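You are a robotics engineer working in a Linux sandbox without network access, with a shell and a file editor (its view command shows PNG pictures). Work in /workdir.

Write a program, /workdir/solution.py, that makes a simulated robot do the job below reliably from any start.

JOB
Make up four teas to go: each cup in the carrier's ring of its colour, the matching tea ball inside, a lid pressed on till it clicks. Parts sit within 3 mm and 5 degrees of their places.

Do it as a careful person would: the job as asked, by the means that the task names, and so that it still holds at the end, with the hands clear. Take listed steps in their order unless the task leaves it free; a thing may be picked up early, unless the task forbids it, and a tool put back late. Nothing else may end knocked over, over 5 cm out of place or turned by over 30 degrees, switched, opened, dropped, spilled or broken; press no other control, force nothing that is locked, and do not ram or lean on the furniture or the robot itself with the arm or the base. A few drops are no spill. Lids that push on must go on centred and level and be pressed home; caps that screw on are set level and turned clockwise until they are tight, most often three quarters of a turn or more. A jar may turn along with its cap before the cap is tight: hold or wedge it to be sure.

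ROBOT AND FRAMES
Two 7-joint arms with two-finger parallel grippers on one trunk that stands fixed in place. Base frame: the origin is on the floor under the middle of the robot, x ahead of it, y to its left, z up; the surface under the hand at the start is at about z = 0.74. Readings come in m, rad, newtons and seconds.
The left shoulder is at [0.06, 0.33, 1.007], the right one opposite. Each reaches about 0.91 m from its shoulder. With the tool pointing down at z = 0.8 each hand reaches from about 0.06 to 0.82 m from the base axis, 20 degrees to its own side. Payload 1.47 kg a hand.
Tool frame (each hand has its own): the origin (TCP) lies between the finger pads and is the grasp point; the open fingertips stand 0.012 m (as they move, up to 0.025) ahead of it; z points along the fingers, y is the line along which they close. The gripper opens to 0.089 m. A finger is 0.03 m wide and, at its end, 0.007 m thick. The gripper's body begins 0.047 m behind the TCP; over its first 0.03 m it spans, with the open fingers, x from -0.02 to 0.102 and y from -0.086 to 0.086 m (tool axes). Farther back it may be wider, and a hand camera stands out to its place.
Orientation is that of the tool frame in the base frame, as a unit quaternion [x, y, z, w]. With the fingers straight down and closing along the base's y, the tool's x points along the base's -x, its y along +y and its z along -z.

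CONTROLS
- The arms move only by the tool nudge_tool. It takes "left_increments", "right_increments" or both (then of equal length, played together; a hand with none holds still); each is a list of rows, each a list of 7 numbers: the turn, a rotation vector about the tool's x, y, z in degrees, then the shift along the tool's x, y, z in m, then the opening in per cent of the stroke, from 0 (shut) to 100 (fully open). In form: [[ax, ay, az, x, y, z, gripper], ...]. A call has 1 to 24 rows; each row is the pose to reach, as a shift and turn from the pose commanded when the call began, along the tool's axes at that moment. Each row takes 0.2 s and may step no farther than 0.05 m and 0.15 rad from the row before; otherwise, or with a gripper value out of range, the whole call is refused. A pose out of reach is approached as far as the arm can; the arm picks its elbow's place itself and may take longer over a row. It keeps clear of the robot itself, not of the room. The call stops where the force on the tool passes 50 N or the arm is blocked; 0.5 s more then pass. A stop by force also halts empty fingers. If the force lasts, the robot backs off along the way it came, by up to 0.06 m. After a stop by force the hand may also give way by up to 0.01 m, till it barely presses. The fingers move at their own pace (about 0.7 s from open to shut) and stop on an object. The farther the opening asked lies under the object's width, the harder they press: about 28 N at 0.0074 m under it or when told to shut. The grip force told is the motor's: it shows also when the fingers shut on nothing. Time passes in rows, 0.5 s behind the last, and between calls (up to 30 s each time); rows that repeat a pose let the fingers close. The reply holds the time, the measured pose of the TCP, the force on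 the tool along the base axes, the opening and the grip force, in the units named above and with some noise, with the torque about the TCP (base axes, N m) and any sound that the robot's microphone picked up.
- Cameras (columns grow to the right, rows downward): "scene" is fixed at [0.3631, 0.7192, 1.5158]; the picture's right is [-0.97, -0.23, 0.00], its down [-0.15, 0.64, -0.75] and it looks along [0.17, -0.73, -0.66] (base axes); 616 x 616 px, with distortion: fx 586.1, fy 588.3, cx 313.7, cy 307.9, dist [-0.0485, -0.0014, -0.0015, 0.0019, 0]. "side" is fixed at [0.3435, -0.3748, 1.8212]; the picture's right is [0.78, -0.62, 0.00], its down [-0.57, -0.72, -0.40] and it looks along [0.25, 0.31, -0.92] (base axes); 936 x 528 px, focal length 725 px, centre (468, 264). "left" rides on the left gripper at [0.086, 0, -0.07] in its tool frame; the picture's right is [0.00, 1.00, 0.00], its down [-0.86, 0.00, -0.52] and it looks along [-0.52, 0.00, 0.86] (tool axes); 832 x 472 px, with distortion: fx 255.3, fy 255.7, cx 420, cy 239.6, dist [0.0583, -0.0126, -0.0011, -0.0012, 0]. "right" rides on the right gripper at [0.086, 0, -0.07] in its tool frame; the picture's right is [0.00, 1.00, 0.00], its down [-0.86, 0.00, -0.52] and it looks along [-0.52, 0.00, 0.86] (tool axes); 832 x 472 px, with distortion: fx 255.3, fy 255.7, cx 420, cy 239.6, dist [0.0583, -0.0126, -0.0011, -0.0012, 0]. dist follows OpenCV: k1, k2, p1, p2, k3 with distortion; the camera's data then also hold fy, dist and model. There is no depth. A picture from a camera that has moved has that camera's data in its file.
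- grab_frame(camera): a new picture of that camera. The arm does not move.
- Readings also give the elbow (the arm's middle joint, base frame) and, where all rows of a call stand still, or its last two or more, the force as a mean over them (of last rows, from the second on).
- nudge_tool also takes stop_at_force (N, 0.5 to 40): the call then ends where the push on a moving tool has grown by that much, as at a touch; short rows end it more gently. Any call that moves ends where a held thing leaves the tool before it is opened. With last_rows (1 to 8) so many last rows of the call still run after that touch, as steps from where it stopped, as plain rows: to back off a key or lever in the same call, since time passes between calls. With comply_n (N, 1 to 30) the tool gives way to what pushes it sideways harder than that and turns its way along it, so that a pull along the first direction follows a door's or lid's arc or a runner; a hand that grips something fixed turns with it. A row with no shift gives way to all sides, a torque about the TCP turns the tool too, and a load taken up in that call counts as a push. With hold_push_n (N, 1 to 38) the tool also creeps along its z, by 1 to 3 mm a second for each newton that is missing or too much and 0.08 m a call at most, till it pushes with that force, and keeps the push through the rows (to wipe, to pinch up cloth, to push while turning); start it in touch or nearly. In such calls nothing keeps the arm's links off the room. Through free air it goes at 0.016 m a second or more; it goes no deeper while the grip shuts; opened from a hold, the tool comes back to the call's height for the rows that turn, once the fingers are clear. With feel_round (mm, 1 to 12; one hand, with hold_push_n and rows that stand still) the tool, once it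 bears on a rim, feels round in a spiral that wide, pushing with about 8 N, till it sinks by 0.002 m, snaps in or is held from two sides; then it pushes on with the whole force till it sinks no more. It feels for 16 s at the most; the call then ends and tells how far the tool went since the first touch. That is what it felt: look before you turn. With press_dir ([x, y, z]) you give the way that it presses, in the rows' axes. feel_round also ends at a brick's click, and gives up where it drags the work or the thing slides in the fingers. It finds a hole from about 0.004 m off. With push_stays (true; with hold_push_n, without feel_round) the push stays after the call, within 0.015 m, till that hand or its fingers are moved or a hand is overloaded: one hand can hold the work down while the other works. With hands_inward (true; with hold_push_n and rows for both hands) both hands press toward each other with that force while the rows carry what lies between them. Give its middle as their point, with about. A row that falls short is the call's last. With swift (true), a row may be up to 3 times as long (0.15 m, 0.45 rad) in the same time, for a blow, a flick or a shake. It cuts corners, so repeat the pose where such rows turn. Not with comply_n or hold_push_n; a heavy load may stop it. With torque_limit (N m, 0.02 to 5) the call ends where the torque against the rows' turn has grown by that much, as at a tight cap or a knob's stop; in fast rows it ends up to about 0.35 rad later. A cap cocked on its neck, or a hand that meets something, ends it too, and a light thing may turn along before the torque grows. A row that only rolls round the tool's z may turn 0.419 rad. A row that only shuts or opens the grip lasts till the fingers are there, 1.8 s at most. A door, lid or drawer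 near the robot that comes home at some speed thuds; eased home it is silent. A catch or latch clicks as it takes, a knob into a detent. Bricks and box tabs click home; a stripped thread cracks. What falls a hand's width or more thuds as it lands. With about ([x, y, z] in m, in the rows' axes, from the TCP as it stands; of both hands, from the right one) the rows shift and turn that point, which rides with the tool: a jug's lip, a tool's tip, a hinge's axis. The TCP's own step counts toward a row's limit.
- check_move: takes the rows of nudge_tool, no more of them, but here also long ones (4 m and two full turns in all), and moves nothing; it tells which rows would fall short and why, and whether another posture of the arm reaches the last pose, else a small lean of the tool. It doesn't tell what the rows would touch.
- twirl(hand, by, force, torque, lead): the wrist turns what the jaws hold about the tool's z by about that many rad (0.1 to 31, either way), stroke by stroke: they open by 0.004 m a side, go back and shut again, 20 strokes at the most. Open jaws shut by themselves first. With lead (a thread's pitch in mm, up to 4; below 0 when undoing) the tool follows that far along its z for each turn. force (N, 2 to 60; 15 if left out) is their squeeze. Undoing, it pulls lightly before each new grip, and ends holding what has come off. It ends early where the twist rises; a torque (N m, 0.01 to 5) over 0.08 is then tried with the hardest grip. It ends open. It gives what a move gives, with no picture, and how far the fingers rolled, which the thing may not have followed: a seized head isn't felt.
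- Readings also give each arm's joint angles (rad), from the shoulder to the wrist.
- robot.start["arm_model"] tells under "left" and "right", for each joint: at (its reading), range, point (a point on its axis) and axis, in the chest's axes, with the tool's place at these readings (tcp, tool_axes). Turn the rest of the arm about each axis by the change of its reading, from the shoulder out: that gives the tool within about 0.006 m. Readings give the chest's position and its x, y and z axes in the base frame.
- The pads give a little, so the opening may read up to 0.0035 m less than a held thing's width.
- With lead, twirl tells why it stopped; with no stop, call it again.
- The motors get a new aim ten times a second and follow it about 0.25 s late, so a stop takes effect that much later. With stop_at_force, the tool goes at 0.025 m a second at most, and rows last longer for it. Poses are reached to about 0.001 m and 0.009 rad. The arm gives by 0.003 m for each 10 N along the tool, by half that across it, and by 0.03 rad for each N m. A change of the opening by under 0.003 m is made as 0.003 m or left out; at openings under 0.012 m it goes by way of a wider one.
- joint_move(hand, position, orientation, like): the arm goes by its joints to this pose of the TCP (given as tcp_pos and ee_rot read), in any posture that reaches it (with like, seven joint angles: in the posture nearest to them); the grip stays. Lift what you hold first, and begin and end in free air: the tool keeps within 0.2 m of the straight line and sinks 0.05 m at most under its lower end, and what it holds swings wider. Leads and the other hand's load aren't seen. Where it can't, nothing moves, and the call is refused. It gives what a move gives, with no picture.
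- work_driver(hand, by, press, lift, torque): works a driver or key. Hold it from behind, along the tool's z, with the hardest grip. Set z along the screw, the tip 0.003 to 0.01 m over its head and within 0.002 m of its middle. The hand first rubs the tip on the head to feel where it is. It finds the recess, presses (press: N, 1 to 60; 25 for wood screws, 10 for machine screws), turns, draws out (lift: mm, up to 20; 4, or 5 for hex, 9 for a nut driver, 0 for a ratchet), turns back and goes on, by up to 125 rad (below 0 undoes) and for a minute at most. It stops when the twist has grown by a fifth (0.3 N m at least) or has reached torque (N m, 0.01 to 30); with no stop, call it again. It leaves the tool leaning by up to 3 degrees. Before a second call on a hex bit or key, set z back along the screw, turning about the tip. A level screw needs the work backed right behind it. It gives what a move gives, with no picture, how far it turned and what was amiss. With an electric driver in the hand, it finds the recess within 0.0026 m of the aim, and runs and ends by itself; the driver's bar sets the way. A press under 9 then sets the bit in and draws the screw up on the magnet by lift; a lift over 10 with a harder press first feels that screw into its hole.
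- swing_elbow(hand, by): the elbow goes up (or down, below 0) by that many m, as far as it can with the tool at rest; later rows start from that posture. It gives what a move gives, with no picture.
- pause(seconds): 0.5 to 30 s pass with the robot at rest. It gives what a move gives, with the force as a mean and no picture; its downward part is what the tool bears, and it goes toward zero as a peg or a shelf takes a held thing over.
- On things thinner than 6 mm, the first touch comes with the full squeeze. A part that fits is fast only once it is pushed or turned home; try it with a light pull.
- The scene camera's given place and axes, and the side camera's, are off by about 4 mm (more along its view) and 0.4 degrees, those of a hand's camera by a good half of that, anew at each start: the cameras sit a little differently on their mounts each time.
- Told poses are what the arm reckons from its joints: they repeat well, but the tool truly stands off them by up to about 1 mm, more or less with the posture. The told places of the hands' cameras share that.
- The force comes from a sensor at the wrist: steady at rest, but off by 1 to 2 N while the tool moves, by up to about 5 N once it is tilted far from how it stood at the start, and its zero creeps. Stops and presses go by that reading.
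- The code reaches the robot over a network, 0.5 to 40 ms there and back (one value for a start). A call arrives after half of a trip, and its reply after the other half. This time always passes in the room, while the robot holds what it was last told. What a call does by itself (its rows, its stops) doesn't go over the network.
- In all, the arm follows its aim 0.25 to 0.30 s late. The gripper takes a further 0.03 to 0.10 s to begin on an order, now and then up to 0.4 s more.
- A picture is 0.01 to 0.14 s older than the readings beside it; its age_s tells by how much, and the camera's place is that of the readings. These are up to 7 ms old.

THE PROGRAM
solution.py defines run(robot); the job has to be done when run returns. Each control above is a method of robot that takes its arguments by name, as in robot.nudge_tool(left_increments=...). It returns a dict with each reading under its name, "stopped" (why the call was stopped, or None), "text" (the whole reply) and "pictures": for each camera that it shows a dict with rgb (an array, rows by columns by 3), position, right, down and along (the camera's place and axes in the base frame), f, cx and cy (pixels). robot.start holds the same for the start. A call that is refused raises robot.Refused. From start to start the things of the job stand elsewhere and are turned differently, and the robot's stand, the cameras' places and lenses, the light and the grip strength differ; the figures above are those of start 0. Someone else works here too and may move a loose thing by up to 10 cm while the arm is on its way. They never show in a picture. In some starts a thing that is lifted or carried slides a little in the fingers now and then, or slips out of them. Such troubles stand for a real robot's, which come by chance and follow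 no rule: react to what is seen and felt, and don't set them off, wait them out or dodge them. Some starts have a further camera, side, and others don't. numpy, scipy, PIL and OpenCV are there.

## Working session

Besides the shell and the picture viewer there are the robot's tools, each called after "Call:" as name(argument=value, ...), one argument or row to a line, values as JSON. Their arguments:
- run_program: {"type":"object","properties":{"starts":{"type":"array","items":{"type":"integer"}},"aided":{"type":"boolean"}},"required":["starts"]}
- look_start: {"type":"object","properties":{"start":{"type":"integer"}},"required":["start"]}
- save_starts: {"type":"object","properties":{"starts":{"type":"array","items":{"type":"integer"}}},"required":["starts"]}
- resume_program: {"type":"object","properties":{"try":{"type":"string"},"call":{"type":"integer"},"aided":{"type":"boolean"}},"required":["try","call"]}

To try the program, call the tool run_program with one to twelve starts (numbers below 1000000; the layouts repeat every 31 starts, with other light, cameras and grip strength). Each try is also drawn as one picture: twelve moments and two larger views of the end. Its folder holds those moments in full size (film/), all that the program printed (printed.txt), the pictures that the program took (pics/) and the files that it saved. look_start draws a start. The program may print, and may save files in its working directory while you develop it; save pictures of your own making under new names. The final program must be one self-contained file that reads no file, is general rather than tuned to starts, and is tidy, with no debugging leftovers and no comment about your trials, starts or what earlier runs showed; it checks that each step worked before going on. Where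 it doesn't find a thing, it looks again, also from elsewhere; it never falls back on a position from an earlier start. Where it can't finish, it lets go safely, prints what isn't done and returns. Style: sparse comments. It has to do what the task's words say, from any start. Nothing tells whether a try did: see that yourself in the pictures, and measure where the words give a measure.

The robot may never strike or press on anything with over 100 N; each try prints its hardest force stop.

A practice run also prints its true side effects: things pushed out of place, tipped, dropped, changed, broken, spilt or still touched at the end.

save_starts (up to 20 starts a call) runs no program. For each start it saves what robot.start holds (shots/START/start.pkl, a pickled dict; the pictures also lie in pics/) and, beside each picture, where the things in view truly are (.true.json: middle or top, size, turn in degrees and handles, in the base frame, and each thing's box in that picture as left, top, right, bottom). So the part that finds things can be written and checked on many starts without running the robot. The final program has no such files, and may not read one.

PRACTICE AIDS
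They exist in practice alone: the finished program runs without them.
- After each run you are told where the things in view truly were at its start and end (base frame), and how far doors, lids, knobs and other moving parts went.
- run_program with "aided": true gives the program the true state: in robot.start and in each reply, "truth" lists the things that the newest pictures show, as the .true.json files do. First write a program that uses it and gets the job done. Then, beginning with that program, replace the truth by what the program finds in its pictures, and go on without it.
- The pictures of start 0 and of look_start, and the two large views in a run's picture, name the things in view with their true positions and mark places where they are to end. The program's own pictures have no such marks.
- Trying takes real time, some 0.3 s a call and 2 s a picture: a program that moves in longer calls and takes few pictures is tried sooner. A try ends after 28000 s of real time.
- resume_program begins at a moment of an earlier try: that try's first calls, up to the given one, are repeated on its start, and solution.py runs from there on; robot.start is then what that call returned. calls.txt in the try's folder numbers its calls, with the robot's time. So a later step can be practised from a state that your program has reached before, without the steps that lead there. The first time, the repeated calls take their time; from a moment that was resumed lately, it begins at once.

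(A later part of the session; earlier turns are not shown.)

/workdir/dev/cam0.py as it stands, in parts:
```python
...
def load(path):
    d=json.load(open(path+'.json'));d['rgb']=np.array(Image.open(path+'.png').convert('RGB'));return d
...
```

```bash
cd /workdir; cat src/35_world.py
```

```text
STEEPEST = deg(64)
SLIDE = np.eye(6)[:2] * 0.01
SLIDE_AND_TURN = np.eye(6)[[0, 1, 5]] * [[0.01], [0.01], [0.2]]
ANY_WAY = np.diag([0.01] * 3 + [0.03] * 3)


def disc(outer, inner=0.0):
    reach = int(outer / CELL) + 1
    radius = CELL * np.hypot(*np.mgrid[-reach:reach + 1, -reach:reach + 1])
    kernel = ((radius <= outer) & (radius >= inner)).astype(np.float32)
    return kernel / kernel.sum()


def peak_of(scores):
    index = np.unravel_index(scores.argmax(), scores.shape)
    return scores[index], GRID[index][0], GRID[index][1]


class World:
    """What is known of the things on the table."""

    def __init__(self):
        self.things, self.carrier, self.card = [], None, None
        self.bare = np.zeros(GRID.shape[:2], np.float32)
        self.card_edge = np.zeros(GRID.shape[:2], np.float32)

    def obstacles(self):
        return self.things + [fixture for fixture in (self.carrier, self.card) if fixture]

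    def seated(self, kind, seat):
        return next((thing for thing in self.things if thing.kind == kind and thing.seat == seat), None)

    def loose(self, kind, seat):
        return [thing for thing in self.things if thing.kind == kind and thing.colour in (seat, WHITE) and not thing.seat]

    def place_of(self, thing, seat):
        """Where the foot of a part belongs."""
        cup = self.seated("cup", seat)
        if thing.kind == "cup" or not cup:
            return self.carrier.ring(seat, CARRIER_FLOOR)
        return cup.at(CUP_FLOOR if thing.kind == "ball" else LID_SEAT)

    def free_spots(self, thing):
        spots = GRID[::10, ::10][self.bare[::10, ::10] > 0.9] + TABLE * UP
        spots = spots[(spots[:, 0] > 0.4) & (np.abs(spots[:, 1]) < 0.5)]
        gaps = [body.distance(spots + 0.01 * UP) for body in self.obstacles() if body is not thing]
        return spots[np.min(gaps, axis=0) > 0.06]

    @contextmanager
    def without(self, thing):
        self.things.remove(thing)
        try:
            yield
        finally:
            self.things.append(thing)

    def blockers(self, view, *but):
        return view.robot + view.outlines([body for owner in self.obstacles() if owner not in but
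                                           for body in owner.bodies()])

    def map_table(self, view):
        """Notes where the table is bare and where the card's front edge stands on it."""
        labels = view.plan_view(TABLE)
        wood, white = (labels == WOOD).astype(np.float32), (labels == WHITE).astype(np.float32)
        self.bare = np.maximum(self.bare, cv2.filter2D(wood, -1, disc(0.045)))
        ahead, behind = np.roll(wood, 2, 0), np.roll(white, -2, 0)
        self.card_edge += ahead * behind - 0.3 * ahead * np.roll(wood, -2, 0) - 0.3 * np.roll(white, 2, 0) * behind

    def find_card(self):
        evidence, best = np.clip(self.card_edge, -0.6, 1), (0.3,)
        reach = int(CARD_HALF / CELL)
        for yaw in deg(np.arange(-30, 30.1, 1.5)):
            line = np.zeros((2 * reach + 1,) * 2, np.float32)
            end = np.round(reach * np.array([np.cos(yaw), -np.sin(yaw)])).astype(int)
            cv2.line(line, (reach - end).tolist(), (reach + end).tolist(), 1.0)
            best = max(best, (*peak_of(cv2.filter2D(evidence, -1, line / line.sum())), yaw))
        self.card = Card(*best[1:]) if len(best) > 1 else None
        if self.card:
            self.things = [thing for thing in self.things if self.card.distance(thing.middle[None])[0] > 0.005]

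    def find_carrier(self, view):
        """Searches the whole picture for the square of four rings."""
        labels = view.plan_view(CARRIER_TOP)
        rings = {colour: cv2.filter2D((labels == colour).astype(np.float32), -1, disc(RING_OUTER, RING_INNER))
                 for colour in COLOURS}
        layouts = [self.carrier.corners] if self.carrier else [
            dict(zip(COLOURS, corners)) for corners in itertools.permutations(itertools.product((1, -1), repeat=2))]
        best, guess = 0.9 if self.carrier else 2.2, None
        for corners, turn in itertools.product(layouts, deg(np.arange(-45, 45, 6))):
            model = Carrier(0, 0, turn + (self.carrier.yaw if self.carrier else 0), corners)
            score, x, y = peak_of(sum(np.roll(rings[colour], -np.round(model.ring(colour)[:2] / CELL).astype(int), (0, 1))
                                      for colour in COLOURS))
            if score > best:
                best, guess = score, Carrier(x, y, model.yaw, corners)
        return guess

    def track_carrier(self, view):
        load = [thing for thing in self.things if thing.seat]
        blockers = self.blockers(view, self.carrier, *load)

        def fitted(carrier, motion):
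            bodies = [body._replace(points=motion.apply(body.points)) for thing in load if thing.kind != "ball"
                      for body in thing.bodies() if body.label == WHITE]
            walls = view.outlines([body._replace(points=motion.apply(body.points)) for thing in load
                                   if thing.kind == "cup" for body in thing.bodies()[:1]])
            return view.fit(carrier.rings() + bodies, carrier.to_world(CARRIER_TOP * UP), SLIDE_AND_TURN,
                            blockers + walls, (14, 8, 4, 2))

        def accept(motion):
            for body in (self.carrier, *load):
                body.shift(motion)

        if self.carrier:
            if view.steepness(self.carrier.to_world(CARRIER_TOP * UP)) > STEEPEST - deg(10):
                return
            fit = fitted(self.carrier, Motion(self.carrier.origin, np.zeros(6)))
            if fit.match > 0.55 and fit.doubt < 0.0004:
                accept(fit.motion)
                view.found.add(self.carrier)
            if fit.match > 0.55 or fit.seen < 0.5:
                return
        guess = self.find_carrier(view)
        if guess:
            old = self.carrier or guess
            jump = Motion(old.origin, np.r_[guess.origin - old.origin, 0, 0, guess.yaw - old.yaw])
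            fit = fitted(guess, jump)
            if fit.match > 0.6 and fit.doubt < 0.0006:
                self.carrier = old
                accept(jump)
                accept(fit.motion)
                view.found.add(self.carrier)

    def calibrate(self, arm, views):
        """Finds how the hand's camera sits on its mount from views of the rings at several yaws."""
        rows, wanted = [np.eye(9)[:6] / np.repeat([0.004, 0.005], 3)[:, None]], [np.zeros(6)]
        pivot = self.carrier.to_world(CARRIER_TOP * UP)
        for view in views:
            view.mounted(np.zeros(6))
            view.slack = 0.0
            fit = view.fit(self.carrier.rings(), pivot, ANY_WAY, self.blockers(view, self.carrier), (14, 8, 4, 2, 2))
            if fit.match > 0.7 and fit.doubt < 0.0006:
                lever = np.cross(view.tool.T, pivot - view.origin).T
                block = np.block([[-view.tool, -lever], [np.zeros((3, 3)), -view.tool]])
                weights = 1 / np.repeat([0.0004, 0.003], 3)
                rows.append(weights[:, None] * np.hstack([block, np.eye(6)[:, [0, 1, 5]]]))
                wanted.append(weights * fit.motion.twist)
        solution, misfit = np.linalg.lstsq(np.vstack(rows), np.concatenate(wanted), rcond=None)[:2]
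        self.dbg=(len(rows),misfit)
        if len(rows) < 4 or misfit.sum() > 60:
            return False
        arm.mount = solution[:6]
        return True

    def opening_of(self, view, ball):
        """For a ball within a cup: that cup, and the outline of the mouth through which it is seen."""
        for cup in self.things:
            if cup.kind == "cup" and cup.upright and apart(cup.foot, ball.foot) < 0.02 and ball.foot[2] < cup.at(0.04)[2]:
                mouth = view.outlines([Body(cup, WHITE, circle(cup.at(HEIGHT["cup"]), cup.axis, 0.028, 32))])
                return cup, mouth[0] if mouth else None
        return None, None

    def locate(self, view, thing, *but, reaches=(9, 5, 2)):
        """Fits a resting part to the picture; also tells how much of it shows in its own colour."""
        cup, mouth = self.opening_of(view, thing) if thing.kind == "ball" else (None, None)
        if cup and not mouth:
            return Fit(None, 0.0, 0.0, 1.0), 0.5
        blockers = self.blockers(view, thing, *but, *((cup, self.carrier) if cup else ()))
        bodies = thing.bodies()
        fit = view.fit(bodies[1:] if thing.kind == "cup" and thing.seat else bodies, thing.middle,
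                       SLIDE if abs(thing.axis[2]) > 0.9 else SLIDE_AND_TURN, blockers, reaches, mouth)
        main = bodies[1 if thing.kind == "cup" and thing.upright else 0]
        counts = view.showing(main._replace(points=fit.motion.apply(main.points)), blockers, mouth)
        return fit, (counts[main.label] + 3) / (counts[:DARK].sum() + 6)

    def track(self, view, thing):
        """Follows a part; returns False if it ought to show in this picture and does not."""
        if view.steepness(thing.middle) > STEEPEST:
            return True
        fit, filled = self.locate(view, thing)
        if fit.seen < 0.3:
            return True
        if fit.match < 0.5 or filled < 0.6:
            if filled < 0.25:
                self.things.remove(thing)
            return False
        doubt = fit.doubt + view.slack * np.tan(view.steepness(thing.middle))
        if doubt < max(1.2 * thing.doubt, 0.0008) or np.linalg.norm(fit.motion.twist[:2]) > 0.002 + 3 * doubt:
            thing.shift(fit.motion)
            thing.doubt = doubt
            view.found.add(thing)
        thing.sightings += 1
        return True

    def guesses(self, view, label, pixel):
        """The parts that a patch of colour could belong to."""
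        def standing(kind, colour, height):
            return Thing(kind, colour, view.on_plane(pixel, TABLE + height) - height * UP)

        if label != WHITE:
            return [standing("ball", label, 0.011)]
        cup = standing("cup", WHITE, 0.07)
        wall, rim = cup.bodies()
        counts = view.showing(wall, view.robot + view.outlines([rim]))
        cup.colour = max(COLOURS, key=lambda colour: counts[colour])
        return [standing("lid", WHITE, 0.011)] + ([cup] if counts[cup.colour] > max(5, 0.4 * counts.sum()) else [])

    def discover(self, view, strays):
        """Looks for parts in what the known things leave unexplained; `strays` were not where they had been."""
        for label in (WHITE, *COLOURS):
            blockers = self.blockers(view, *strays)
            for pixel, radius in view.patches(label, view.covered([b for b in blockers if b.body.label != WOOD])):
                point = view.on_plane(pixel, TABLE + 0.01)
                size = radius * np.linalg.norm(point - view.origin) / view.focal[0]
                if view.steepness(point) > STEEPEST or not (0.012 if label == WHITE else 0.005) < size < 0.08:
                    continue
                best, found = 0.7, None
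                for guess in self.guesses(view, label, pixel):
                    fit, filled = self.locate(view, guess, *strays, reaches=(12, 8, 4, 2))
                    if fit.seen > 0.55 and filled > 0.75 and fit.match > best:
                        guess.shift(fit.motion)
                        best, found = fit.match, guess
                if found:
                    self.admit(view, found, strays)

    def admit(self, view, found, strays):
        if any(body.distance(found.middle[None])[0] < 0.6 * RADIUS[found.kind]
               for body in self.obstacles() if body not in strays):
            return
        same = [thing for thing in strays if (thing.kind, thing.colour) == (found.kind, found.colour)
                and apart(thing.foot, found.foot) < 0.15]
        if same:
            thing = min(same, key=lambda thing: apart(thing.foot, found.foot))
            strays.remove(thing)
            thing.foot, thing.axis, thing.seat, thing.doubt = found.foot, found.axis, None, 1.0
            found = thing
        if found not in self.things:
            self.things.append(found)
        self.track(view, found)

    def gauge(self, view):
        """Measures how the held part sits in the fingers."""
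        arm = view.arm
        thing, now = arm.held.thing, arm.carried()
        thing.foot, thing.axis = now.foot, now.axis
        freedoms = np.zeros((5, 6))
        freedoms[:3, :3] = 0.0015 * arm.R.T
        freedoms[3:, 3:] = deg(2) * circle(np.zeros(3), thing.axis, 1.0, 4)[:2]
        fit = view.fit(thing.bodies(), thing.at(0.85 * HEIGHT[thing.kind]), freedoms, self.blockers(view, thing), (10, 6, 3, 2))
        self.dbg=fit
        if fit.match > 0.5:
            thing.shift(fit.motion)
            arm.held = arm.held._replace(foot=(thing.foot - arm.p) @ arm.R, axis=thing.axis @ arm.R)
            view.found.add(thing)

    def observe(self, view):
        held = view.arm.held and view.arm.held.thing
        if held:
            self.gauge(view)
        self.track_carrier(view)
        strays = [thing for thing in list(self.things) if thing is not held and not self.track(view, thing)]
        self.discover(view, strays)
```

```bash
cd /workdir; cat src/40_plan.py dev/aided_job.py
```

```text
# A grasp puts the point at `height` on the part's axis at `point` of the tool frame.
Grasp = namedtuple("Grasp", "style tilt height point width opening shut cost")
Plan = namedtuple("Plan", "cost arm grasp pick spot")


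def grasps(thing):
    """The ways to take an upright part from above."""
    if thing.kind == "cup":
        for tilt, depth in itertools.product(deg([0, 8, 15, 22, 30, 37, 44, 50, 58]), (0.019, 0.009)):
            yield Grasp("rim", tilt, 0.0695, (0, 0, fingertip(0.056) - depth), 0.056, 0.08, 0.051,
                        tilt + 0.6 * (depth < 0.01))
    elif thing.kind == "lid":
        for tilt in deg([0, 5, 10, 14, 18, 25, 32, 40, 48]):
            aside = -0.009 * min(1, tilt / deg(25))
            yield Grasp("boss", tilt, 0.011 + (0.0155 + aside) * np.sin(tilt), (aside, 0, fingertip(0.047)),
                        0.047, 0.066, 0.039, 2 * tilt)
    else:
        for tilt in deg([0, 4, 8, 10, 12, 14, 16, 19, 22, 26]):
            yield Grasp("knob", tilt, 0.0236, (-0.02 * tilt, 0, fingertip(0.008)), 0.008, 0.024, 0.0, 5 * tilt)
        for tilt in deg([0, 15, 25, 32, 39, 45, 51, 58]):
            aside = -0.009 * min(1, tilt / deg(30))
            yield Grasp("body", tilt, 0.0105, (aside, 0, fingertip(0.025) - 0.005), 0.025, 0.044, 0.0, 0.5 + tilt)


def pose_for(point_in_world, point_in_tool, yaw, tilt):
    pose = Pose((0, 0, 0), yaw, tilt)
    return pose.moved(point_in_world - pose.R @ np.asarray(point_in_tool))


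def hold_of(thing, pose, width):
    return Hold(thing, (thing.foot - pose.p) @ pose.R, thing.axis @ pose.R, width)


def level_tilt(hold):
    """The tool's tilt at which the held thing is upright."""
    return float(np.arctan2(hold.axis[0], -hold.axis[2]))


def lift_of(thing, seat):
    """How far above its place a part has to be before it can come in from the side."""
    if seat is None:
        return 0.03
    return {"cup": 0.044, "ball": 0.079, "lid": 0.022}[thing.kind]


class Planner:
    def __init__(self, world, arms):
        self.world, self.arms = world, arms

    def clearance(self, arm, pose, opening, ignore=(), hold=None):
        points = pose.to_world(hand_points(round(opening, 3)))
        if hold:
            points = np.vstack([points, hold.thing.placed(pose.to_world(hold.foot), pose.R @ hold.axis).outline()])
            ignore = (*ignore, hold.thing)
        wrist = arm.wrist(pose)
        forearm = np.array([wrist, wrist + 0.1 * unit(arm.shoulder + 0.3 * UP - wrist)])
        low = points[points[:, 2] < TABLE + 0.15]
        gap = min(0.05, points[:, 2].min() - TABLE + 0.02, forearm[0, 2] - 0.055 - TABLE)
        for body in self.world.obstacles():
            near = points if isinstance(body, Card) else low
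            if body in ignore or not len(near) or (isinstance(body, Thing) and apart(body.foot, pose.p) > 0.4):
                continue
            gap = min(gap, body.distance(near).min(), body.distance(forearm).min() - 0.055)
        return gap

    def best_yaw(self, arm, point, in_tool, tilt, lift, opening, ignore, yaws=None, after=None):
        """The cheapest pose that has the tool's point at this point, and that can be left upward."""
        middle = arm.outward(point)
        if yaws is None:
            yaws = middle + deg(np.arange(-120, 121, 15) if tilt < deg(12) else np.arange(-84, 85, 6))
        options = []
        for yaw in yaws:
            pose = pose_for(point, in_tool, yaw, tilt)
            stretch = max(arm.stretch(pose), arm.stretch(pose.moved(lift * UP)))
            if stretch <= MAX_STRETCH:
                options.append((0.12 * (yaw - middle) ** 2 + 15 * max(0, stretch - EASY_STRETCH)
                                + (0.1 * abs(yaw - after.yaw) if after else 0), pose))
        best = (np.inf, None)
        for cost, pose in sorted(options, key=lambda option: option[0]):
            if cost >= best[0]:
                break
            cost += 12 * max(arm.strain(step) for step in (after or pose).steps_to(pose, 0.06, 0.35))
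            if cost >= best[0]:
                continue
            gap = min(self.clearance(arm, pose.moved(up * UP), opening, ignore) for up in (0, 0.025))
            cost += 100 * max(0, 0.018 - gap)
            if gap > 0.002 and cost < best[0]:
                best = (cost, pose)
        return best

    def setting(self, arm, hold, foot, seat, after):
        """The cheapest pose that stands the held thing upright with its foot at this place."""
        ignore = [hold.thing] + [thing for thing in self.world.things if seat and thing.seat == seat]
        if seat and hold.thing.kind == "ball":
            ignore.append(self.world.carrier)
        return self.best_yaw(arm, foot, hold.foot, level_tilt(hold), lift_of(hold.thing, seat),
                             hold.width + 0.014, ignore, after=after)

    def pickings(self, thing, arms):
        for arm, grasp in itertools.product(arms, grasps(thing)):
            cost, pick = self.best_yaw(arm, thing.at(grasp.height), grasp.point, grasp.tilt, 0.04,
                                       grasp.opening, [thing])
            if pick:
                yield Plan(cost + grasp.cost + 0.5 * apart(thing.foot, arm.shoulder), arm, grasp, pick, None)

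    def direct(self, thing, seat, arms):
        """The best way to take a part and put it into its seat in one go."""
        best = None
        for plan in sorted(self.pickings(thing, arms), key=lambda plan: plan.cost):
            if best and plan.cost >= best.cost:
                break
            if plan.grasp.style == "body" or plan.grasp.tilt > deg(31 if thing.kind == "cup" else 27):
                continue
            hold = hold_of(thing, plan.pick, plan.grasp.width)
            cost = plan.cost + self.setting(plan.arm, hold, self.world.place_of(thing, seat), seat, plan.pick)[0]
            if cost < (best.cost if best else np.inf):
                best = plan._replace(cost=cost)
        return best

    def staged(self, thing, seat):
        """A way to bring a part to a free spot of the table from which it can go straight to its seat."""
        goal = self.world.place_of(thing, seat)
        spots = sorted(self.world.free_spots(thing), key=lambda spot: apart(spot, thing.foot) + 0.3 * apart(spot, goal))
        plans = sorted(self.pickings(thing, self.arms), key=lambda plan: plan.cost)[:3]
        best = None
        for rank, spot in enumerate(spots):
            if min(apart(spot, arm.shoulder) for arm in self.arms) > 0.69:
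                continue
            if best and rank > best[1] + 12:
                break
            for plan in plans:
                hold = hold_of(thing, plan.pick, plan.grasp.width)
                cost = plan.cost + self.setting(plan.arm, hold, spot, None, plan.pick)[0]
                if np.isfinite(cost):
                    with self.world.without(thing):
                        then = self.direct(thing.placed(spot, UP), seat, self.arms)
                    cost += (then.cost if then else np.inf) + 3 * apart(spot, thing.foot)
                    if cost < (best[0].cost if best else np.inf):
                        best = (plan._replace(cost=cost, spot=spot), best[1] if best else rank)
                    break
        return best and best[0]

    def plan(self, thing, seat):
        direct = self.direct(thing, seat, self.arms)
        if direct and direct.cost < 3.0:
            return direct
        plans = [plan for plan in (direct, self.staged(thing, seat)) if plan]
        if not plans:
            raise Trouble(f"no way to take the {thing}")
        return min(plans, key=lambda plan: plan.cost)

    def route(self, arm, goal):
        """Waypoints to the goal: up, across and down, as low as is clear."""
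        start, hold = arm.pose, arm.held
        opening = max(arm.width, arm.opening)
        wanted = 0.014 if hold else 0.025
        wanted = min(wanted, self.clearance(arm, goal, opening, hold=hold) - 0.003)
        floor = max(start.p[2], goal.p[2]) if hold else max(min(start.p[2], goal.p[2]), TABLE + 0.135)
        best = (-np.inf, None)
        for back, up in sorted(itertools.product((0, 0.06, 0.14), np.arange(0, 0.17, 0.02)), key=sum):
            ends = [end.at_height(max(floor + up, end.p[2])) for end in (start, goal)]
            across = [end.moved(back * heading(arm.outward(end.p))) for end in ends] if back else []
            way = [arm.within_reach(pose) for pose in (ends[0], *across, ends[1])]
            gap = np.inf
            for pose in (step for a, b in zip(way, way[1:]) for step in a.steps_to(b, 0.02, 0.2)):
                gap = min(gap, self.clearance(arm, arm.within_reach(pose), opening, hold=hold))
                if gap <= best[0]:
                    break
            if gap > best[0]:
                best = (gap, way)
            if gap >= wanted:
                break
        if best[0] < 0.0:
            raise Trouble("no clear way for the arm")
        stops = [start] + best[1] + [goal]
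        return [b for a, b in zip(stops, stops[1:])
                if b is goal or np.linalg.norm(b.p - a.p) + abs(b.yaw - a.yaw) + abs(b.tilt - a.tilt) > 0.002]

import contextlib, time, json
NAME={v:k for k,v in COLOURS.items()}
class World:
    def __init__(s,robot):
        s.robot=robot;s.things=[];s.carrier=None;s.card=None;s.update(robot.start['truth'])
    def update(s,T):
        for t in T:
            n=t['name'].split();c=np.array(t['centre'])
            if 'carrier' in n: s.carrier=Carrier(c[0],c[1],deg(t['yaw']+90),{RED:(1,1),YELLOW:(1,-1),GREEN:(-1,1),BLUE:(-1,-1)});continue
            if 'leaflet' in n: s.card=Card(c[0]-0.0965,c[1],deg(t['yaw']+90));continue
            kind=n[-1];col=NAME.get(n[0],WHITE);foot=c-UP*HEIGHT[kind]/2
            if kind not in HEIGHT: continue
            same=[x for x in s.things if x.kind==kind and x.colour==col]
            if len(same)<(4 if kind=='lid' else 1) and all(np.linalg.norm(x.foot-foot)>0.03 for x in same): s.things.append(Thing(kind,col,foot));s.things[-1].tilt=0;continue
            x=min(same,key=lambda x:np.linalg.norm(x.foot-foot))
            if np.linalg.norm(x.foot-foot)>0.0022 or abs(t['tilt']-x.tilt)>2:note('     truth differs:',x,x.foot.round(3),((foot-x.foot)*1000).round(),'tilt',t['tilt'],t['foot_top_z'],s.tag)
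            x.foot=foot;x.tilt=t['tilt']
    def obstacles(s): return s.things+[b for b in (s.carrier,s.card or (s.carrier and Card(s.carrier.place[0]+0.19,s.carrier.place[1],0))) if b]
    @contextlib.contextmanager
    def without(s,t):
        s.things.remove(t);yield;s.things.append(t)
    def get(s,kind,c): return [t for t in s.things if t.kind==kind and t.colour==c][0]
    def place_of(s,t,seat):
        if t.kind=='cup':return s.carrier.ring(seat,CARRIER_FLOOR)
        return s.get('cup',seat).at(CUP_FLOOR if t.kind=='ball' else LID_SEAT)
    def free_spots(s,t):
        P=np.array([(x,y,TABLE) for x in np.arange(0.42,0.8,0.03) for y in np.arange(-0.48,0.5,0.03)])
        d=np.min([b.distance(P+0.01*UP) for b in s.obstacles() if b is not t],0)
        return P[d>0.07]
def note(*a): print(*a,file=LOG,flush=True)
def run(robot):
    global LOG
    LOG=open('log.txt','w');REC=open('looks.jsonl','w')
    arms=[Arm(robot,'left'),Arm(robot,'right')];W=World(robot);P=Planner(W,arms)
    def log(a,tag): note(f'  {tag}',a.side,a.p,'yt',np.degrees([a.pose.yaw,a.pose.tilt]).round(),'w',a.width,a.squeeze,'F',a.force,'q',a.joints.round(1),(a.stopped or '')[:90],a.heard);a.heard=[]
    def look(a,tag):
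        if a.held: c=a.carried();a.held.thing.foot=c.foot
        T=robot.grab_frame(camera=a.side)['truth'];W.tag=tag
        h=a.held
        print(json.dumps(dict(tag=tag,side=a.side,p=a.p.tolist(),R=a.R.tolist(),width=a.width,truth=T,held=h and [h.thing.kind,h.thing.colour,h.foot.tolist(),h.axis.tolist()])),file=REC,flush=True)
        W.update(T)
        if a.held: a.held=a.held._replace(foot=(a.held.thing.foot-a.p)@a.R)
    def travel(a,goal):
        s=a.move(*P.route(a,goal),stride=0.03 if a.held else 0.045,rest=1)
        if s and not a.held and 'left the tool' in s: s=a.move(*P.route(a,goal),rest=1)
        if s: log(a,'STOP');raise Trouble(s)
        if a.off(goal)>0.004:log(a,'OFF')
        a.settle(goal,0.003)
    def park(a):
        p=np.array([0.44,a.sign*0.46,0.99]);g=Pose(p,a.outward(p))
        if a.off(g)>0.01:travel(a,g)
        if a.twisted:log(a,'TWISTED');a.reposture(g);log(a,'REPOSTURED')
    def bring(t,seat):
        t0=time.time();pl=P.plan(t,seat);a=pl.arm;g=pl.grasp
        note(t,COLOURS[seat],a.side,g.style,round(np.degrees(g.tilt)),round(pl.cost,2),pl.spot,'plan s',round(time.time()-t0,1))
        park([b for b in arms if b is not a][0])
        if a.twisted:park(a)
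        a.opening=g.opening;f0=t.foot.copy()
        travel(a,pl.pick.moved(0.04*UP));look(a,'hover')
        if apart(f0,t.foot)>0.003: log(a,'MOVED');robot.pause(seconds=1.0);look(a,'moved');return
        pick=pose_for(t.at(g.height),g.point,pl.pick.yaw,g.tilt)
        a.settle(pick.moved(0.04*UP),0.002)
        if a.move(pick,stride=0.01,stop_at_force=4): log(a,'BUMP');a.move(pick.moved(0.04*UP));return
        look(a,'round')
        if apart(f0,t.foot)>0.005: log(a,'MOVED LATE');a.move(pick.moved(0.04*UP));look(a,'moved');return
        a.grip(g.shut);log(a,'shut')
        a.held=hold_of(t,a.pose,g.width)
        if a.move(a.pose.moved(0.02*UP),stride=0.01):log(a,'LIFT STOP')
        if not a.gripping: log(a,'NOGRIP');raise Trouble('not lifted')
        s=None if pl.spot is not None else seat
        foot=pl.spot if s is None else W.place_of(t,s)
        c,put=P.setting(a,a.held,foot,s,a.pose)
        travel(a,put.moved(lift_of(t,s)*UP));look(a,'over');log(a,'over')
        if t.foot[2]<foot[2]+0.005: raise Trouble('lost')
        foot=pl.spot if s is None else W.place_of(t,s)
        put=pose_for(foot,a.held.foot,put.yaw,put.tilt)
        a.settle(put.moved((lift_of(t,s)-0.005)*UP),0.0008)
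        drop=0.025*g.tilt-0.002 if (t.kind=='ball' and s) else -0.003
        a.move(put.moved(drop*UP),stride=0.01,stop_at_force=2.5);log(a,f'down {((a.p-put.p)*1000).round(1)}')
        if not a.gripping: log(a,'NOGRIP');raise Trouble('lost going down')
        if t.kind=='lid' and s:
            for f in (12,18,22,26,30):
                a.stand(4,hold_push_n=f,press_dir=(unit(-UP+0.28*heading(a.outward(a.p)))@a.R).tolist());h=a.heard;log(a,f'press {f} {((a.p-put.p)*1000).round(1)}')
                if h:break
            a.stand(3,hold_push_n=2,press_dir=(unit(-UP+0.28*heading(a.outward(a.p)))@a.R).tolist());log(a,'eased')
        t.foot=foot.copy();t.seat=s
        a.grip({'rim':0.076,'boss':0.062,'knob':0.013,'body':0.04}[g.style]);a.held=None
        up=a.within_reach(put.moved(max(0.05,lift_of(t,s))*UP))
        if a.move(up,stride=0.02,rest=1):log(a,'up stop');a.move(up,stride=0.02,rest=1)
        a.raise_elbow();look(a,'after')
        if s: note('   OFFSET',t,((t.foot-W.carrier.ring(s))*1000).round()[:2],'cup',((W.get('cup',s).foot-W.carrier.ring(s))*1000).round()[:2],'carrier',W.carrier.place.round(3))
    def overview(tag):
        c=W.carrier.to_world([0,0,1.04]);a=min(arms,key=lambda a:apart(a.shoulder,c))
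        park([b for b in arms if b is not a][0]);a.opening=STROKE
        travel(a,a.within_reach(pose_for(c,(0.086,0,-0.07),a.outward(c),deg(15))));look(a,tag)
    for a in arms:
        park(a);look(a,'park')
    for a in arms:
        p=np.array([0.56,a.sign*0.3,1.0]);travel(a,Pose(p,a.outward(p),deg(42)));look(a,'wide');log(a,'wide')
        if not W.carrier: W.update(robot.grab_frame(camera='scene')['truth'])
        c=W.carrier.to_world([0,0,CARRIER_TOP])
        for d,back in ((a.sign*65,0.125),(0,0.17),(-a.sign*65,0.125)):
            travel(a,a.within_reach(pose_for(c,(0.03,0,back),a.outward(c)+deg(d),0)));look(a,'calib');log(a,'calib')
        park(a)
    for kind in ('cup','ball','lid'):
        for c in (RED,YELLOW,GREEN,BLUE):
            for _ in range(5):
                if any(t.kind==kind and t.seat==c for t in W.things):break
                cand=[t for t in W.things if t.kind==kind and t.seat is None and t.colour in (c,WHITE) and t.tilt<15]
                if not cand:note('NO',kind,c);break
                if kind!='cup' and W.get('cup',c).seat is None:break
                t=min(cand,key=lambda t:apart(t.foot,W.carrier.ring(c)))
                try: bring(t,c)
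                except Trouble as e:
                    note('TROUBLE',e)
                    for a in arms:
                        if a.held:
                            look(a,'lost');robot.pause(seconds=1.5);a.held=None;a.grip(0.08);a.move(a.within_reach(a.pose.moved(0.1*UP)),rest=1);look(a,'lost2')
        overview('inspect')
    for a in arms: park(a)
```

```bash
cd /workdir; cat dev/data.py dev/survey_eval.py dev/rep.sh; ls; ls tmp runs runs/012_start32 | head -80; cat runs/012_start32/log.txt | head -70
```

```text
import json,glob,sys,os,pickle,numpy as np,cv2
from PIL import Image
exec(''.join(open(f).read() for f in sorted(glob.glob('/workdir/src/*.py'))),globals())
NAME={v:k for k,v in COLOURS.items()}
START=pickle.load(open('/workdir/shots/0/start.pkl','rb'))
class FakeRobot: start=START
def setarm(a,p,R,w):
    a.p=np.array(p);a.R=np.array(R);a.width=w
    a.pose=Pose(a.p,np.arctan2(-a.R[0,1],a.R[1,1]),np.arctan2(a.R[2,0],-a.R[2,2]),-np.arcsin(a.R[2,1]))
    a.elbow=a.shoulder+[0,0,0.3]
def fake_arms():
    A={s:Arm(FakeRobot,s) for s in ('left','right')}
    for a in A.values(): park(a)
    return A
def park(a):
    p=np.array([0.44,a.sign*0.46,0.99]);setarm(a,p,Pose(p,a.outward(p)).R,0.08)
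def picture(f):
    d=json.load(open(f[:-4]+'.json'));d['rgb']=np.array(Image.open(f).convert('RGB'));return d
def looks(run):
    L=[json.loads(l) for l in open(run+'/looks.jsonl')]
    F=[f for f in sorted(glob.glob(run+'/pics/*.png')) if '/000_' not in f and 'scene' not in f]
    assert len(F)==len(L),(len(F),len(L))
    for l,f in zip(L,F): l['file']=f
    return L
def view_of(l,A):
    a=A[l['side']];o=[b for b in A.values() if b is not a][0];park(o);setarm(a,l['p'],l['R'],l['width'])
    return View(picture(l['file']),a,o)
def truth_of(T):
    things=[];car=card=None
    for t in T:
        n=t['name'].split();c=np.array(t['centre'])
        if 'carrier' in n: car=Carrier(c[0],c[1],deg(t['yaw']+90),{RED:(1,1),YELLOW:(1,-1),GREEN:(-1,1),BLUE:(-1,-1)})
        elif 'leaflet' in n: card=Card(c[0]-0.0965,c[1],deg(t['yaw']+90))
        elif n[-1] in HEIGHT:
            x=Thing(n[-1],NAME.get(n[0],WHITE),c-UP*HEIGHT[n[-1]]/2);x.tilt=t['tilt']
            if t['tilt']==0:x.foot[2]=t['foot_top_z'][0]
            things.append(x)
    return things,car,card
PAL=np.array([(90,60,30),(255,255,255),(255,0,0),(0,200,0),(0,80,255),(255,230,0),(0,0,0)],np.uint8)
def draw(v,outs,im=None,col=(255,0,255),k=1):
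    if im is None: im=cv2.resize(v.image.astype(np.uint8),None,fx=k,fy=k,interpolation=cv2.INTER_CUBIC)
    for o in outs: cv2.polylines(im,[(((o.corners+.5)*k-.5)*16).astype(np.int32)],True,col,1,cv2.LINE_AA,4)
    return im
def sheet(ims,cols,path):
    H=max(i.shape[0] for i in ims);W=max(i.shape[1] for i in ims)
    S=np.zeros((H*((len(ims)+cols-1)//cols),W*cols,3),np.uint8)
    for k,i in enumerate(ims):S[k//cols*H:k//cols*H+i.shape[0],k%cols*W:k%cols*W+i.shape[1]]=i
    Image.fromarray(S).save(path)
import sys;sys.path.insert(0,'dev')
from data import *
import time
def survey(run,verbose=False):
    A=fake_arms();L=looks(run);W=World();cal={'left':[],'right':[]};T={}
    t0=time.time()
    for l in L[:10]:
        v=view_of(l,A);W.map_table(v)
        if l['tag']=='wide':W.find_card()
        W.observe(v)
        if l['tag']=='calib':
            cal[l['side']].append(v)
            if len(cal[l['side']])==3:
                ok=W.calibrate(A[l['side']],cal[l['side']]);m=A[l['side']].mount
                if verbose:print('  cal',ok,W.dbg,(m[:3]*1000).round(1),np.degrees(m[3:]).round(2))
    W.find_card()
    return A,L,W,time.time()-t0
if __name__=='__main__':
  for run in sys.argv[1:]:
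    print(run);A,L,W,dt=survey(run,True)
    T={}
    for l in L[:10]:
        for t in l['truth']:T[(t['name'],tuple(t['centre']))]=t
    th,car,card=truth_of(T.values())
    out=[];left=list(W.things)
    for x in th:
        c=[y for y in left if y.kind==x.kind and y.colour==x.colour and apart(x.foot,y.foot)<0.02]
        if c: left.remove(c[0]);out.append(f'{x.kind[0]}{apart(x.foot,c[0].foot)*1000:.1f}')
        else: out.append(f'MISS {x} {x.foot[:2]}')
    print('  ',' '.join(out),'EXTRA',[(str(y),y.foot[:2].round(2),y.sightings) for y in left])
    print('   carrier',((W.carrier.origin-car.origin)*1000).round(1)[:2],round(np.degrees(W.carrier.yaw),2),'card',W.card and (W.card.origin[:2].round(3),round(np.degrees(W.card.yaw),1)),card and (card.origin[:2].round(3),round(np.degrees(card.yaw))),f'{dt:.1f}s')
#!/bin/bash
for d in "$@"; do echo "=== $d"; sed -e 's/ q \[[^]]*\]//' -e 's/stopped in row . ([a-z]* hand): the force on the tool changed[^[]*/TOUCH/' $d/log.txt | grep -v -E '^  (shut|lifted|over|down|press|calib|wide|eased)' | cut -c1-170; done
dev
pics
runs
shots
solution.py
src
start0
tmp
runs:
002_start0
003_start0
004_start0
005_start0
006_start0
007_start16
007_start3
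007_start6
008_start6
009_start6
010_start6
011_start34
012_start32
012_start33
012_start35
012_start36
012_start37
012_start38
012_start39
012_start40

runs/012_start32:
calls.txt
film
film.png
log.txt
looks.jsonl
pics
printed.txt
solution.py

tmp:
a.png
b.png
g.py
t1.py
t2.py
t3.py
t4.py
t5.py
t6.py
t7.py
  wide left [0.5591 0.2992 1.0003] yt [177.  42.] w 0.0888 0.0 F [-0.2  0.7 -0.8] q [ 0.  -0.3  0.   2.6  0.   0.1 -0. ]  []
  calib left [ 0.63   -0.0171  0.9006] yt [216.   0.] w 0.0888 0.1 F [-0.1  0.  -0.1] q [ 0.3  0.8  0.5  1.1 -0.4  1.3  1.4]  []
  calib left [0.6293 0.014  0.9466] yt [151.   0.] w 0.0888 0.1 F [ 0.1  0.  -0.1] q [ 0.1  0.8  0.7  1.1 -0.5  1.4  0.2]  []
  calib left [0.657  0.0301 0.9001] yt [86. -0.] w 0.0888 0.1 F [-0.1  0.  -0.1] q [ 0.   0.9  0.9  1.1 -0.7  1.4 -0.9]  []
  wide right [ 0.5594 -0.3     1.0001] yt [183.  42.] w 0.0888 0.1 F [-0.7  0.6 -1.1] q [ 0.4 -0.3 -0.4  2.6 -0.5  0.1  0.4]  []
  calib right [0.6294 0.0185 0.9012] yt [144.   0.] w 0.0888 0.0 F [-0.1  0.3  0.6] q [ 0.6  0.8 -0.   1.1  0.   1.3  1.2]  []
  calib right [ 0.6286 -0.0149  0.9461] yt [209.   0.] w 0.0888 0.0 F [ 0.1  0.2 -0.2] q [ 0.4  0.7  0.2  1.2 -0.1  1.3  0.1]  []
  calib right [ 0.6573 -0.0298  0.9006] yt [274.   0.] w 0.0888 0.0 F [-0.1 -0.3  0.1] q [ 0.3  0.8  0.4  1.1 -0.3  1.3 -1.1]  []
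red cup red left rim 8 0.44 None plan s 0.2
  shut left [ 0.405  -0.0976  0.8128] yt [129.   8.] w 0.0544 9.5 F [-0.7  0.1  2.8] q [-1.4 -0.6  2.2  2.   0.7  0.7 -0.5]  []
  over left [0.7013 0.0465 0.8612] yt [141.   8.] w 0.0544 9.5 F [-0.1 -0.2 -0.1] q [-2.3 -1.   2.3  1.2  0.8  1.2 -0.6]  []
  down [-0.3 -0.3  1.1] left [0.7023 0.047  0.8173] yt [141.   8.] w 0.0544 9.0 F [ 0.1 -0.2  0.5] q [-2.3 -1.   2.3  1.2  0.8  1.1 -0.6] stopped in row 5 (left hand): the force on the tool changed by as much as was asked; the c []
   OFFSET red cup [-0.  0.] cup [-0.  0.] carrier [0.655 0.    0.   ]
yellow cup yellow left rim 15 0.67 None plan s 0.1
  TWISTED left [0.4404 0.4604 0.9913] yt [199.   0.] w 0.0764 0.0 F [-0.2 -0.2 -0.2] q [-2.4  0.4  2.2  2.2 -0.3  1.2  0.3]  []
  REPOSTURED left [0.4402 0.4599 0.99  ] yt [199.  -0.] w 0.0764 0.0 F [ 0.  -0.1 -0.3] q [-0.3 -0.2 -0.   2.2 -0.   1.2  0. ]  []
  shut left [0.7408 0.2717 0.8136] yt [175.  15.] w 0.0552 9.2 F [-0.9  0.5  2.9] q [-0.   0.7  0.2  1.5 -0.2  0.6  0.1]  []
  over left [ 0.7027 -0.0462  0.8595] yt [138.  15.] w 0.0548 8.7 F [-0.1 -0.3 -0.4] q [ 0.3  0.9  0.3  1.1 -0.2  0.9 -0.1]  []
  down [0.6 0.2 0.2] left [ 0.7015 -0.0467  0.8177] yt [137.  15.] w 0.0548 8.5 F [ 0.3 -0.1  0.4] q [ 0.3  1.   0.3  1.1 -0.3  0.8 -0.1] stopped in row 5 (left hand): the force on the tool changed by as much as was asked; the c []
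   OFFSET yellow cup [1. 1.] cup [1. 1.] carrier [0.655 0.    0.   ]
green cup green right rim 0 0.26 None plan s 0.1
  shut right [ 0.5128 -0.2826  0.813 ] yt [186.   0.] w 0.0548 8.6 F [-0.4 -0.5  2.5] q [-0.1  0.2  0.2  2.3 -0.   0.7  0. ]  []
  over right [0.6076 0.0478 0.8605] yt [199.   0.] w 0.0548 8.8 F [ 0.1 -0.4  0.1] q [ 0.4  0.8  0.3  1.2 -0.2  1.2  0.4]  []
  down [ 1.  -0.3 -0.3] right [0.6097 0.0475 0.8172] yt [199.   0.] w 0.0548 8.6 F [0.1 0.2 0.6] q [ 0.4  0.9  0.3  1.2 -0.2  1.1  0.4] stopped in row 5 (right hand): the force on the tool changed by as much as was asked; the  []
   OFFSET green cup [1. 0.] cup [1. 0.] carrier [0.655 0.    0.   ]
blue cup blue right rim 0 0.27 None plan s 0.1
  shut right [0.4473 0.0228 0.814 ] yt [222.   0.] w 0.0548 8.8 F [ 0.  -0.7  3.6] q [ 0.4  0.4  0.4  2.  -0.2  0.8  0.2]  []
  over right [ 0.6106 -0.0473  0.8613] yt [222.   0.] w 0.0548 8.9 F [ 0.1 -0.4  0.3] q [ 0.2  0.6  0.3  1.5 -0.2  1.  -0.1]  []
  down [ 0.8 -0.5  0.6] right [ 0.6094 -0.047   0.8179] yt [222.   0.] w 0.0548 9.1 F [-0.2 -0.1  1. ] q [ 0.2  0.7  0.3  1.6 -0.2  0.9 -0.1] stopped in row 5 (right hand): the force on the tool changed by as much as was asked; the  []
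   OFFSET blue cup [ 1. -2.] cup [ 1. -2.] carrier [0.655 0.001 0.   ]
red ball red left knob 0 0.57 None plan s 0.2
  shut left [0.6438 0.1643 0.7878] yt [164.   0.] w 0.008 27.7 F [-0.1 -0.1  0.3] q [ 0.1  0.7  0.2  1.6 -0.2  0.8  0.1]  []
  over left [0.7026 0.0468 0.8755] yt [156.   0.] w 0.008 28.0 F [0.  0.  0.1] q [ 0.3  1.   0.2  0.8 -0.2  1.4  0.1]  []
  down [-0.2  0.3 -0.3] left [0.7023 0.0471 0.7967] yt [157.   0.] w 0.008 28.0 F [ 0.  -0.2  0.9] q [ 0.3  1.   0.2  0.9 -0.2  1.2  0.1] stopped in row 8 (left hand): the force on the tool changed by as much as was asked; the c []
   OFFSET red ball [-0. -1.] cup [-0. -1.] carrier [0.655 0.001 0.   ]
yellow ball yellow right knob 4 0.82 None plan s 0.1
  shut right [ 0.7709 -0.2437  0.7877] yt [187.   4.] w 0.008 27.4 F [ 0.  -0.2  0.9] q [ 0.1  1.1  0.1  0.9 -0.1  1.1  0. ]  []
  over right [ 0.7011 -0.0455  0.8764] yt [189.   4.] w 0.008 27.7 F [-0.1  0.1  0.2] q [ 0.4  0.9  0.1  1.  -0.1  1.2  0.3]  []
  down [-0.5  0.  -0.2] right [ 0.7016 -0.0465  0.7967] yt [189.   4.] w 0.008 27.7 F [ 0.3 -0.2  1.3] q [ 0.4  1.   0.1  1.1 -0.1  1.   0.3] stopped in row 8 (right hand): the force on the tool changed by as much as was asked; the  []
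   OFFSET yellow ball [ 1. -1.] cup [1. 0.] carrier [0.655 0.001 0.   ]
green ball green left knob 19 2.38 None plan s 0.3
  shut left [0.8002 0.0455 0.79  ] yt [159.  19.] w 0.0076 28.1 F [0.2 0.3 1.5] q [ 0.3  1.2  0.2  0.7 -0.2  0.9  0.1]  []
  over left [0.6063 0.0479 0.8779] yt [159.  19.] w 0.0076 28.0 F [-0.2  0.2 -0.5] q [ 0.3  0.4  0.2  1.9 -0.2  0.5  0.3]  []
  down [-0.4 -0.1  6.3] left [0.606  0.0477 0.8047] yt [159.  19.] w 0.0076 27.9 F [-0.3  0.4 -0.5] q [ 0.3  0.5  0.1  2.  -0.3  0.3  0.3]  []
   OFFSET green ball [ 0. -1.] cup [ 1. -1.] carrier [0.655 0.001 0.   ]
blue ball blue right knob 0 0.35 None plan s 0.1
  shut right [ 0.7002 -0.3418  0.7889] yt [179.  -0.] w 0.0076 28.1 F [-0.1  0.2  0.9] q [ 0.   0.8 -0.   1.4  0.   0.9 -0. ]  []
  over right [ 0.6085 -0.0483  0.8768] yt [192.  -0.] w 0.0076 27.9 F [-0.3  0.1  0.3] q [ 0.4  0.6  0.1  1.5 -0.1  1.1  0.3]  []
  down [ 0.6  0.1 -0.6] right [ 0.61   -0.0474  0.7977] yt [192.   0.] w 0.0076 27.9 F [ 0.1 -0.3  1.9] q [ 0.4  0.7  0.1  1.6 -0.1  0.9  0.3] stopped in row 8 (right hand): the force on the tool changed by as much as was asked; the  []
   OFFSET blue ball [ 2. -2.] cup [ 1. -2.] carrier [0.655 0.001 0.   ]
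lid red left boss 5 0.55 None plan s 0.0
  shut left [0.7567 0.172  0.7758] yt [167.   5.] w 0.042 6.1 F [0.  0.  1.5] q [ 0.2  1.   0.1  1.  -0.1  1.   0. ]  []
  over left [0.7013 0.0475 0.8679] yt [171.   5.] w 0.0476 23.8 F [-0.2  0.  -0.1] q [ 0.4  0.9  0.1  1.1 -0.1  1.1  0.3]  []
  down [ 0.3 -0.2  0.8] left [0.7016 0.0472 0.8467] yt [171.   6.] w 0.0476 23.8 F [-0.3  0.3  0.3] q [ 0.4  0.9  0.1  1.1 -0.1  1.1  0.3] stopped in row 2 (left hand): the force on the tool changed by as much as was asked; the c []
  press 12 [-0.2  0.   0.2] left [0.7011 0.0474 0.8461] yt [171.   6.] w 0.0476 23.9 F [-0.5  0.1 11.3] q [ 0.4  0.9  0.1  1.1 -0.1  1.   0.3]  []
  press 18 [-0.4  0.  -0.2] left [0.7009 0.0474 0.8457] yt [171.   7.] w 0.0476 24.2 F [ 0.3  0.3 17.3] q [ 0.4  0.9  0.1  1.2 -0.1  1.   0.3]  []
  press 22 [-0.7  0.2 -1.3] left [0.7006 0.0476 0.8446] yt [171.   7.] w 0.0476 23.7 F [ 0.   0.5 21.5] q [ 0.4  0.8  0.1  1.2 -0.1  1.   0.3]  ['snap']
  eased left [0.7013 0.0475 0.845 ] yt [171.   6.] w 0.0476 24.1 F [0.8 0.  6.7] q [ 0.4  0.9  0.1  1.1 -0.1  1.   0.3]  []
   OFFSET lid [-0.  0.] cup [-0.  0.] carrier [0.655 0.    0.   ]
lid yellow right boss 25 1.34 None plan s 0.1
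  shut right [ 0.8204 -0.0931  0.7797] yt [197.  25.] w 0.0416 6.3 F [0.  0.1 1.9] q [ 0.3  1.2  0.   1.  -0.1  0.6  0. ]  []
  over right [ 0.7016 -0.0478  0.872 ] yt [198.  25.] w 0.0472 22.8 F [-0.3  0.2 -0.5] q [ 0.4  0.6  0.   1.6 -0.1  0.5  0.2]  []
  down [1.1 0.2 1.4] right [ 0.7016 -0.0465  0.8514] yt [198.  25.] w 0.0472 23.2 F [-0.3 -0.2  0.4] q [ 0.4  0.6  0.   1.6 -0.1  0.4  0.2] stopped in row 3 (right hand): the force on the tool changed by as much as was asked; the  []
  press 12 [-0.1  0.4  0.4] right [ 0.7004 -0.0463  0.8504] yt [198.  26.] w 0.0472 23.1 F [-0.2 -0.5 10.9] q [ 0.4  0.6  0.   1.7 -0.1  0.4  0.2]  []
  press 18 [-0.1  0.2 -0.3] right [ 0.7004 -0.0465  0.8497] yt [198.  27.] w 0.0472 23.3 F [-0.2 -0.1 16.7] q [ 0.4  0.6  0.   1.7 -0.1  0.4  0.2]  []
  press 22 [-0.2 -0.  -1.1] right [ 0.7003 -0.0467  0.8489] yt [198.  27.] w 0.0472 27.4 F [ 0.1 -0.3 21.9] q [ 0.4  0.6  0.   1.7 -0.1  0.4  0.2]  ['snap']
  eased right [ 0.7006 -0.0466  0.8494] yt [198.  26.] w 0.0472 27.2 F [0.7 0.1 7.4] q [ 0.4  0.6  0.   1.7 -0.1  0.4  0.2]  []
   OFFSET lid [1. 1.] cup [1. 1.] carrier [0.655 0.001 0.   ]
lid green left boss 0 0.24 None plan s 0.1
  shut left [0.4851 0.1985 0.7745] yt [163.  -0.] w 0.042 7.5 F [-0.2  0.   0.2] q [ 0.2  0.3  0.1  2.3 -0.   0.5  0. ]  []
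```

View /workdir/start0/pics/000_scene.png

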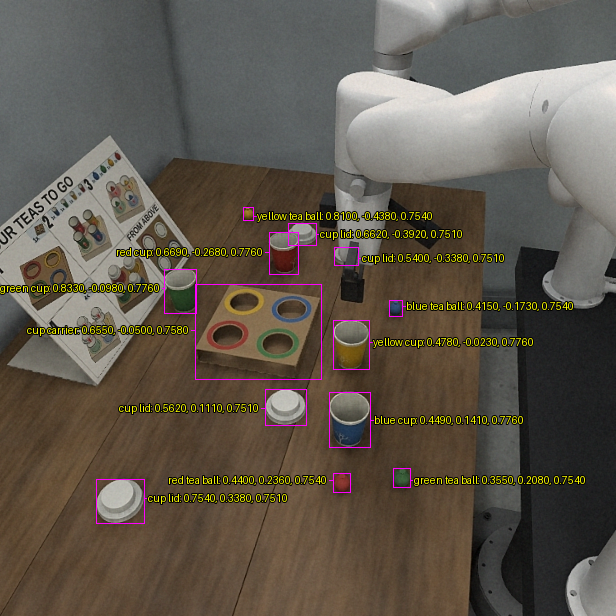

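```bash
cd /workdir; cat tmp/t6.py; ls runs/012_start32/pics | head; cat runs/012_start32/pics/*_left.json | head -c 700; python - <<'E'
import pickle
s=pickle.load(open('shots/0/start.pkl','rb'));print(s.keys());print(s['pictures'].keys(), s['pictures']['left'].keys())
E
```

```text
import sys;sys.path.insert(0,'dev')
from survey_eval import *
RES={};POS={}
for run in ['runs/011_start34']+sorted(glob.glob('runs/012_start*')):
    A,L,W,dt=survey(run)
    for l in L[3:]:
        if l['held'] or l['tag'] in ('wide',): continue
        v=view_of(l,A);th,car,card=truth_of(l['truth']);v.slack=1e-5
        W=World();W.things=th;W.carrier=car;W.card=card
        off=None
        if car and v.steepness(car.to_world(CARRIER_TOP*UP))<0.9:
            f=v.fit(car.rings(),car.to_world(CARRIER_TOP*UP),SLIDE_AND_TURN,W.blockers(v,car),(8,4,2))
            if f.match>0.8 and f.doubt<3e-4: off=f.motion.twist[:3]
        for x in th:
            d=np.linalg.norm(x.middle-v.origin)
            if d>0.3 or v.steepness(x.middle)>1.0 or x.tilt: continue
            seated=x.foot[2]>0.742;x.seat=RED if seated else None
            f,fill=W.locate(v,x)
            if f.match<0.6 or f.seen<0.6: continue
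            key=x.kind+('*' if seated else '')
            if off is not None and apart(x.foot,car.origin)<0.25:
                u=unit((x.foot-v.origin)*[1,1,0]);e=f.motion.twist[:3]-off
                POS.setdefault(key,[]).append((np.tan(v.steepness(x.middle)),e@u*1000,e@np.cross(UP,u)*1000))
            if x.kind=='ball' and seated: continue
            x.shift(f.motion)
            bl=W.blockers(v,x)
            for k,b in enumerate(x.bodies()):
                P,N,G,_=v.trace([b],bl+v.outlines([x.bodies()[1-k]]),3);ok=np.isfinite(G)
                for p,g in zip(P[ok],G[ok]):
                    h=p[2]-x.foot[2];u=unit((x.foot-v.origin)*[1,1,0]);c=unit((p-x.foot)*[1,1,0])@u
                    RES.setdefault((x.kind,k,round(h*1000/(2 if x.kind!='cup' or k else 16))*(2 if x.kind!='cup' or k else 16),'far' if c>.6 else 'near' if c<-.6 else 'side'),[]).append(g*np.linalg.norm(p-v.origin)/255*1000*(unit(p-v.origin)@v.axes[2])**1.5)
for k,x in sorted(RES.items()):
    if len(x)>300: print(k,len(x),np.median(x).round(2),(np.subtract(*np.percentile(x,[84,16]))/2).round(2))
for k,x in POS.items():
    x=np.array(x);print(k,len(x),'radial = a*tan+b',np.polyfit(x[:,0],x[:,1],1).round(2),'sd',x[:,1].std().round(2),'side',x[:,2].mean().round(2),x[:,2].std().round(2))
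000_left.json
000_left.png
000_right.json
000_right.png
000_scene.json
000_scene.png
000_side.json
000_side.png
004_left.json
004_left.png
{"position": [0.3024, 0.0521, 1.1648], "right": [0.0011, 1.0, -0.0014], "down": [0.8562, -0.0002, 0.5166], "along": [0.5166, -0.0018, -0.8562], "f": 255.3, "cx": 420.0, "cy": 239.6, "fy": 255.7, "dist": [0.0583, -0.0126, -0.0011, -0.0012, 0], "model": "radial", "age_s": 0.03}{"position": [0.5213, 0.4868, 1.0622], "right": [0.3244, -0.9459, -0.0027], "down": [-0.81, -0.2792, 0.5157], "along": [-0.4885, -0.1651, -0.8568], "f": 255.3, "cx": 420.0, "cy": 239.6, "fy": 255.7, "dist": [0.0583, -0.0126, -0.0011, -0.0012, 0], "model": "radial", "age_s": 0.052}{"position": [0.5755, 0.2977, 1.1103], "right": [-0.0597, -0.9982, 0.0019], "down": [-0.9799, 0.0581, -0.1909], "along": [0.1904, -0.0133, -0.9dict_keys(['stopped', 'text', 'time', 'left_tcp_pos', 'left_ee_rot', 'left_contact_force', 'left_torque', 'left_gripper_width', 'left_gripper_force', 'left_joint angles', 'left_elbow', 'right_tcp_pos', 'right_ee_rot', 'right_contact_force', 'right_torque', 'right_gripper_width', 'right_gripper_force', 'right_joint angles', 'right_elbow', 'chest position', 'chest axes', 'pictures', 'arm_model'])
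dict_keys(['scene', 'right', 'left', 'side']) dict_keys(['position', 'right', 'down', 'along', 'f', 'cx', 'cy', 'fy', 'dist', 'model', 'age_s', 'rgb'])
```

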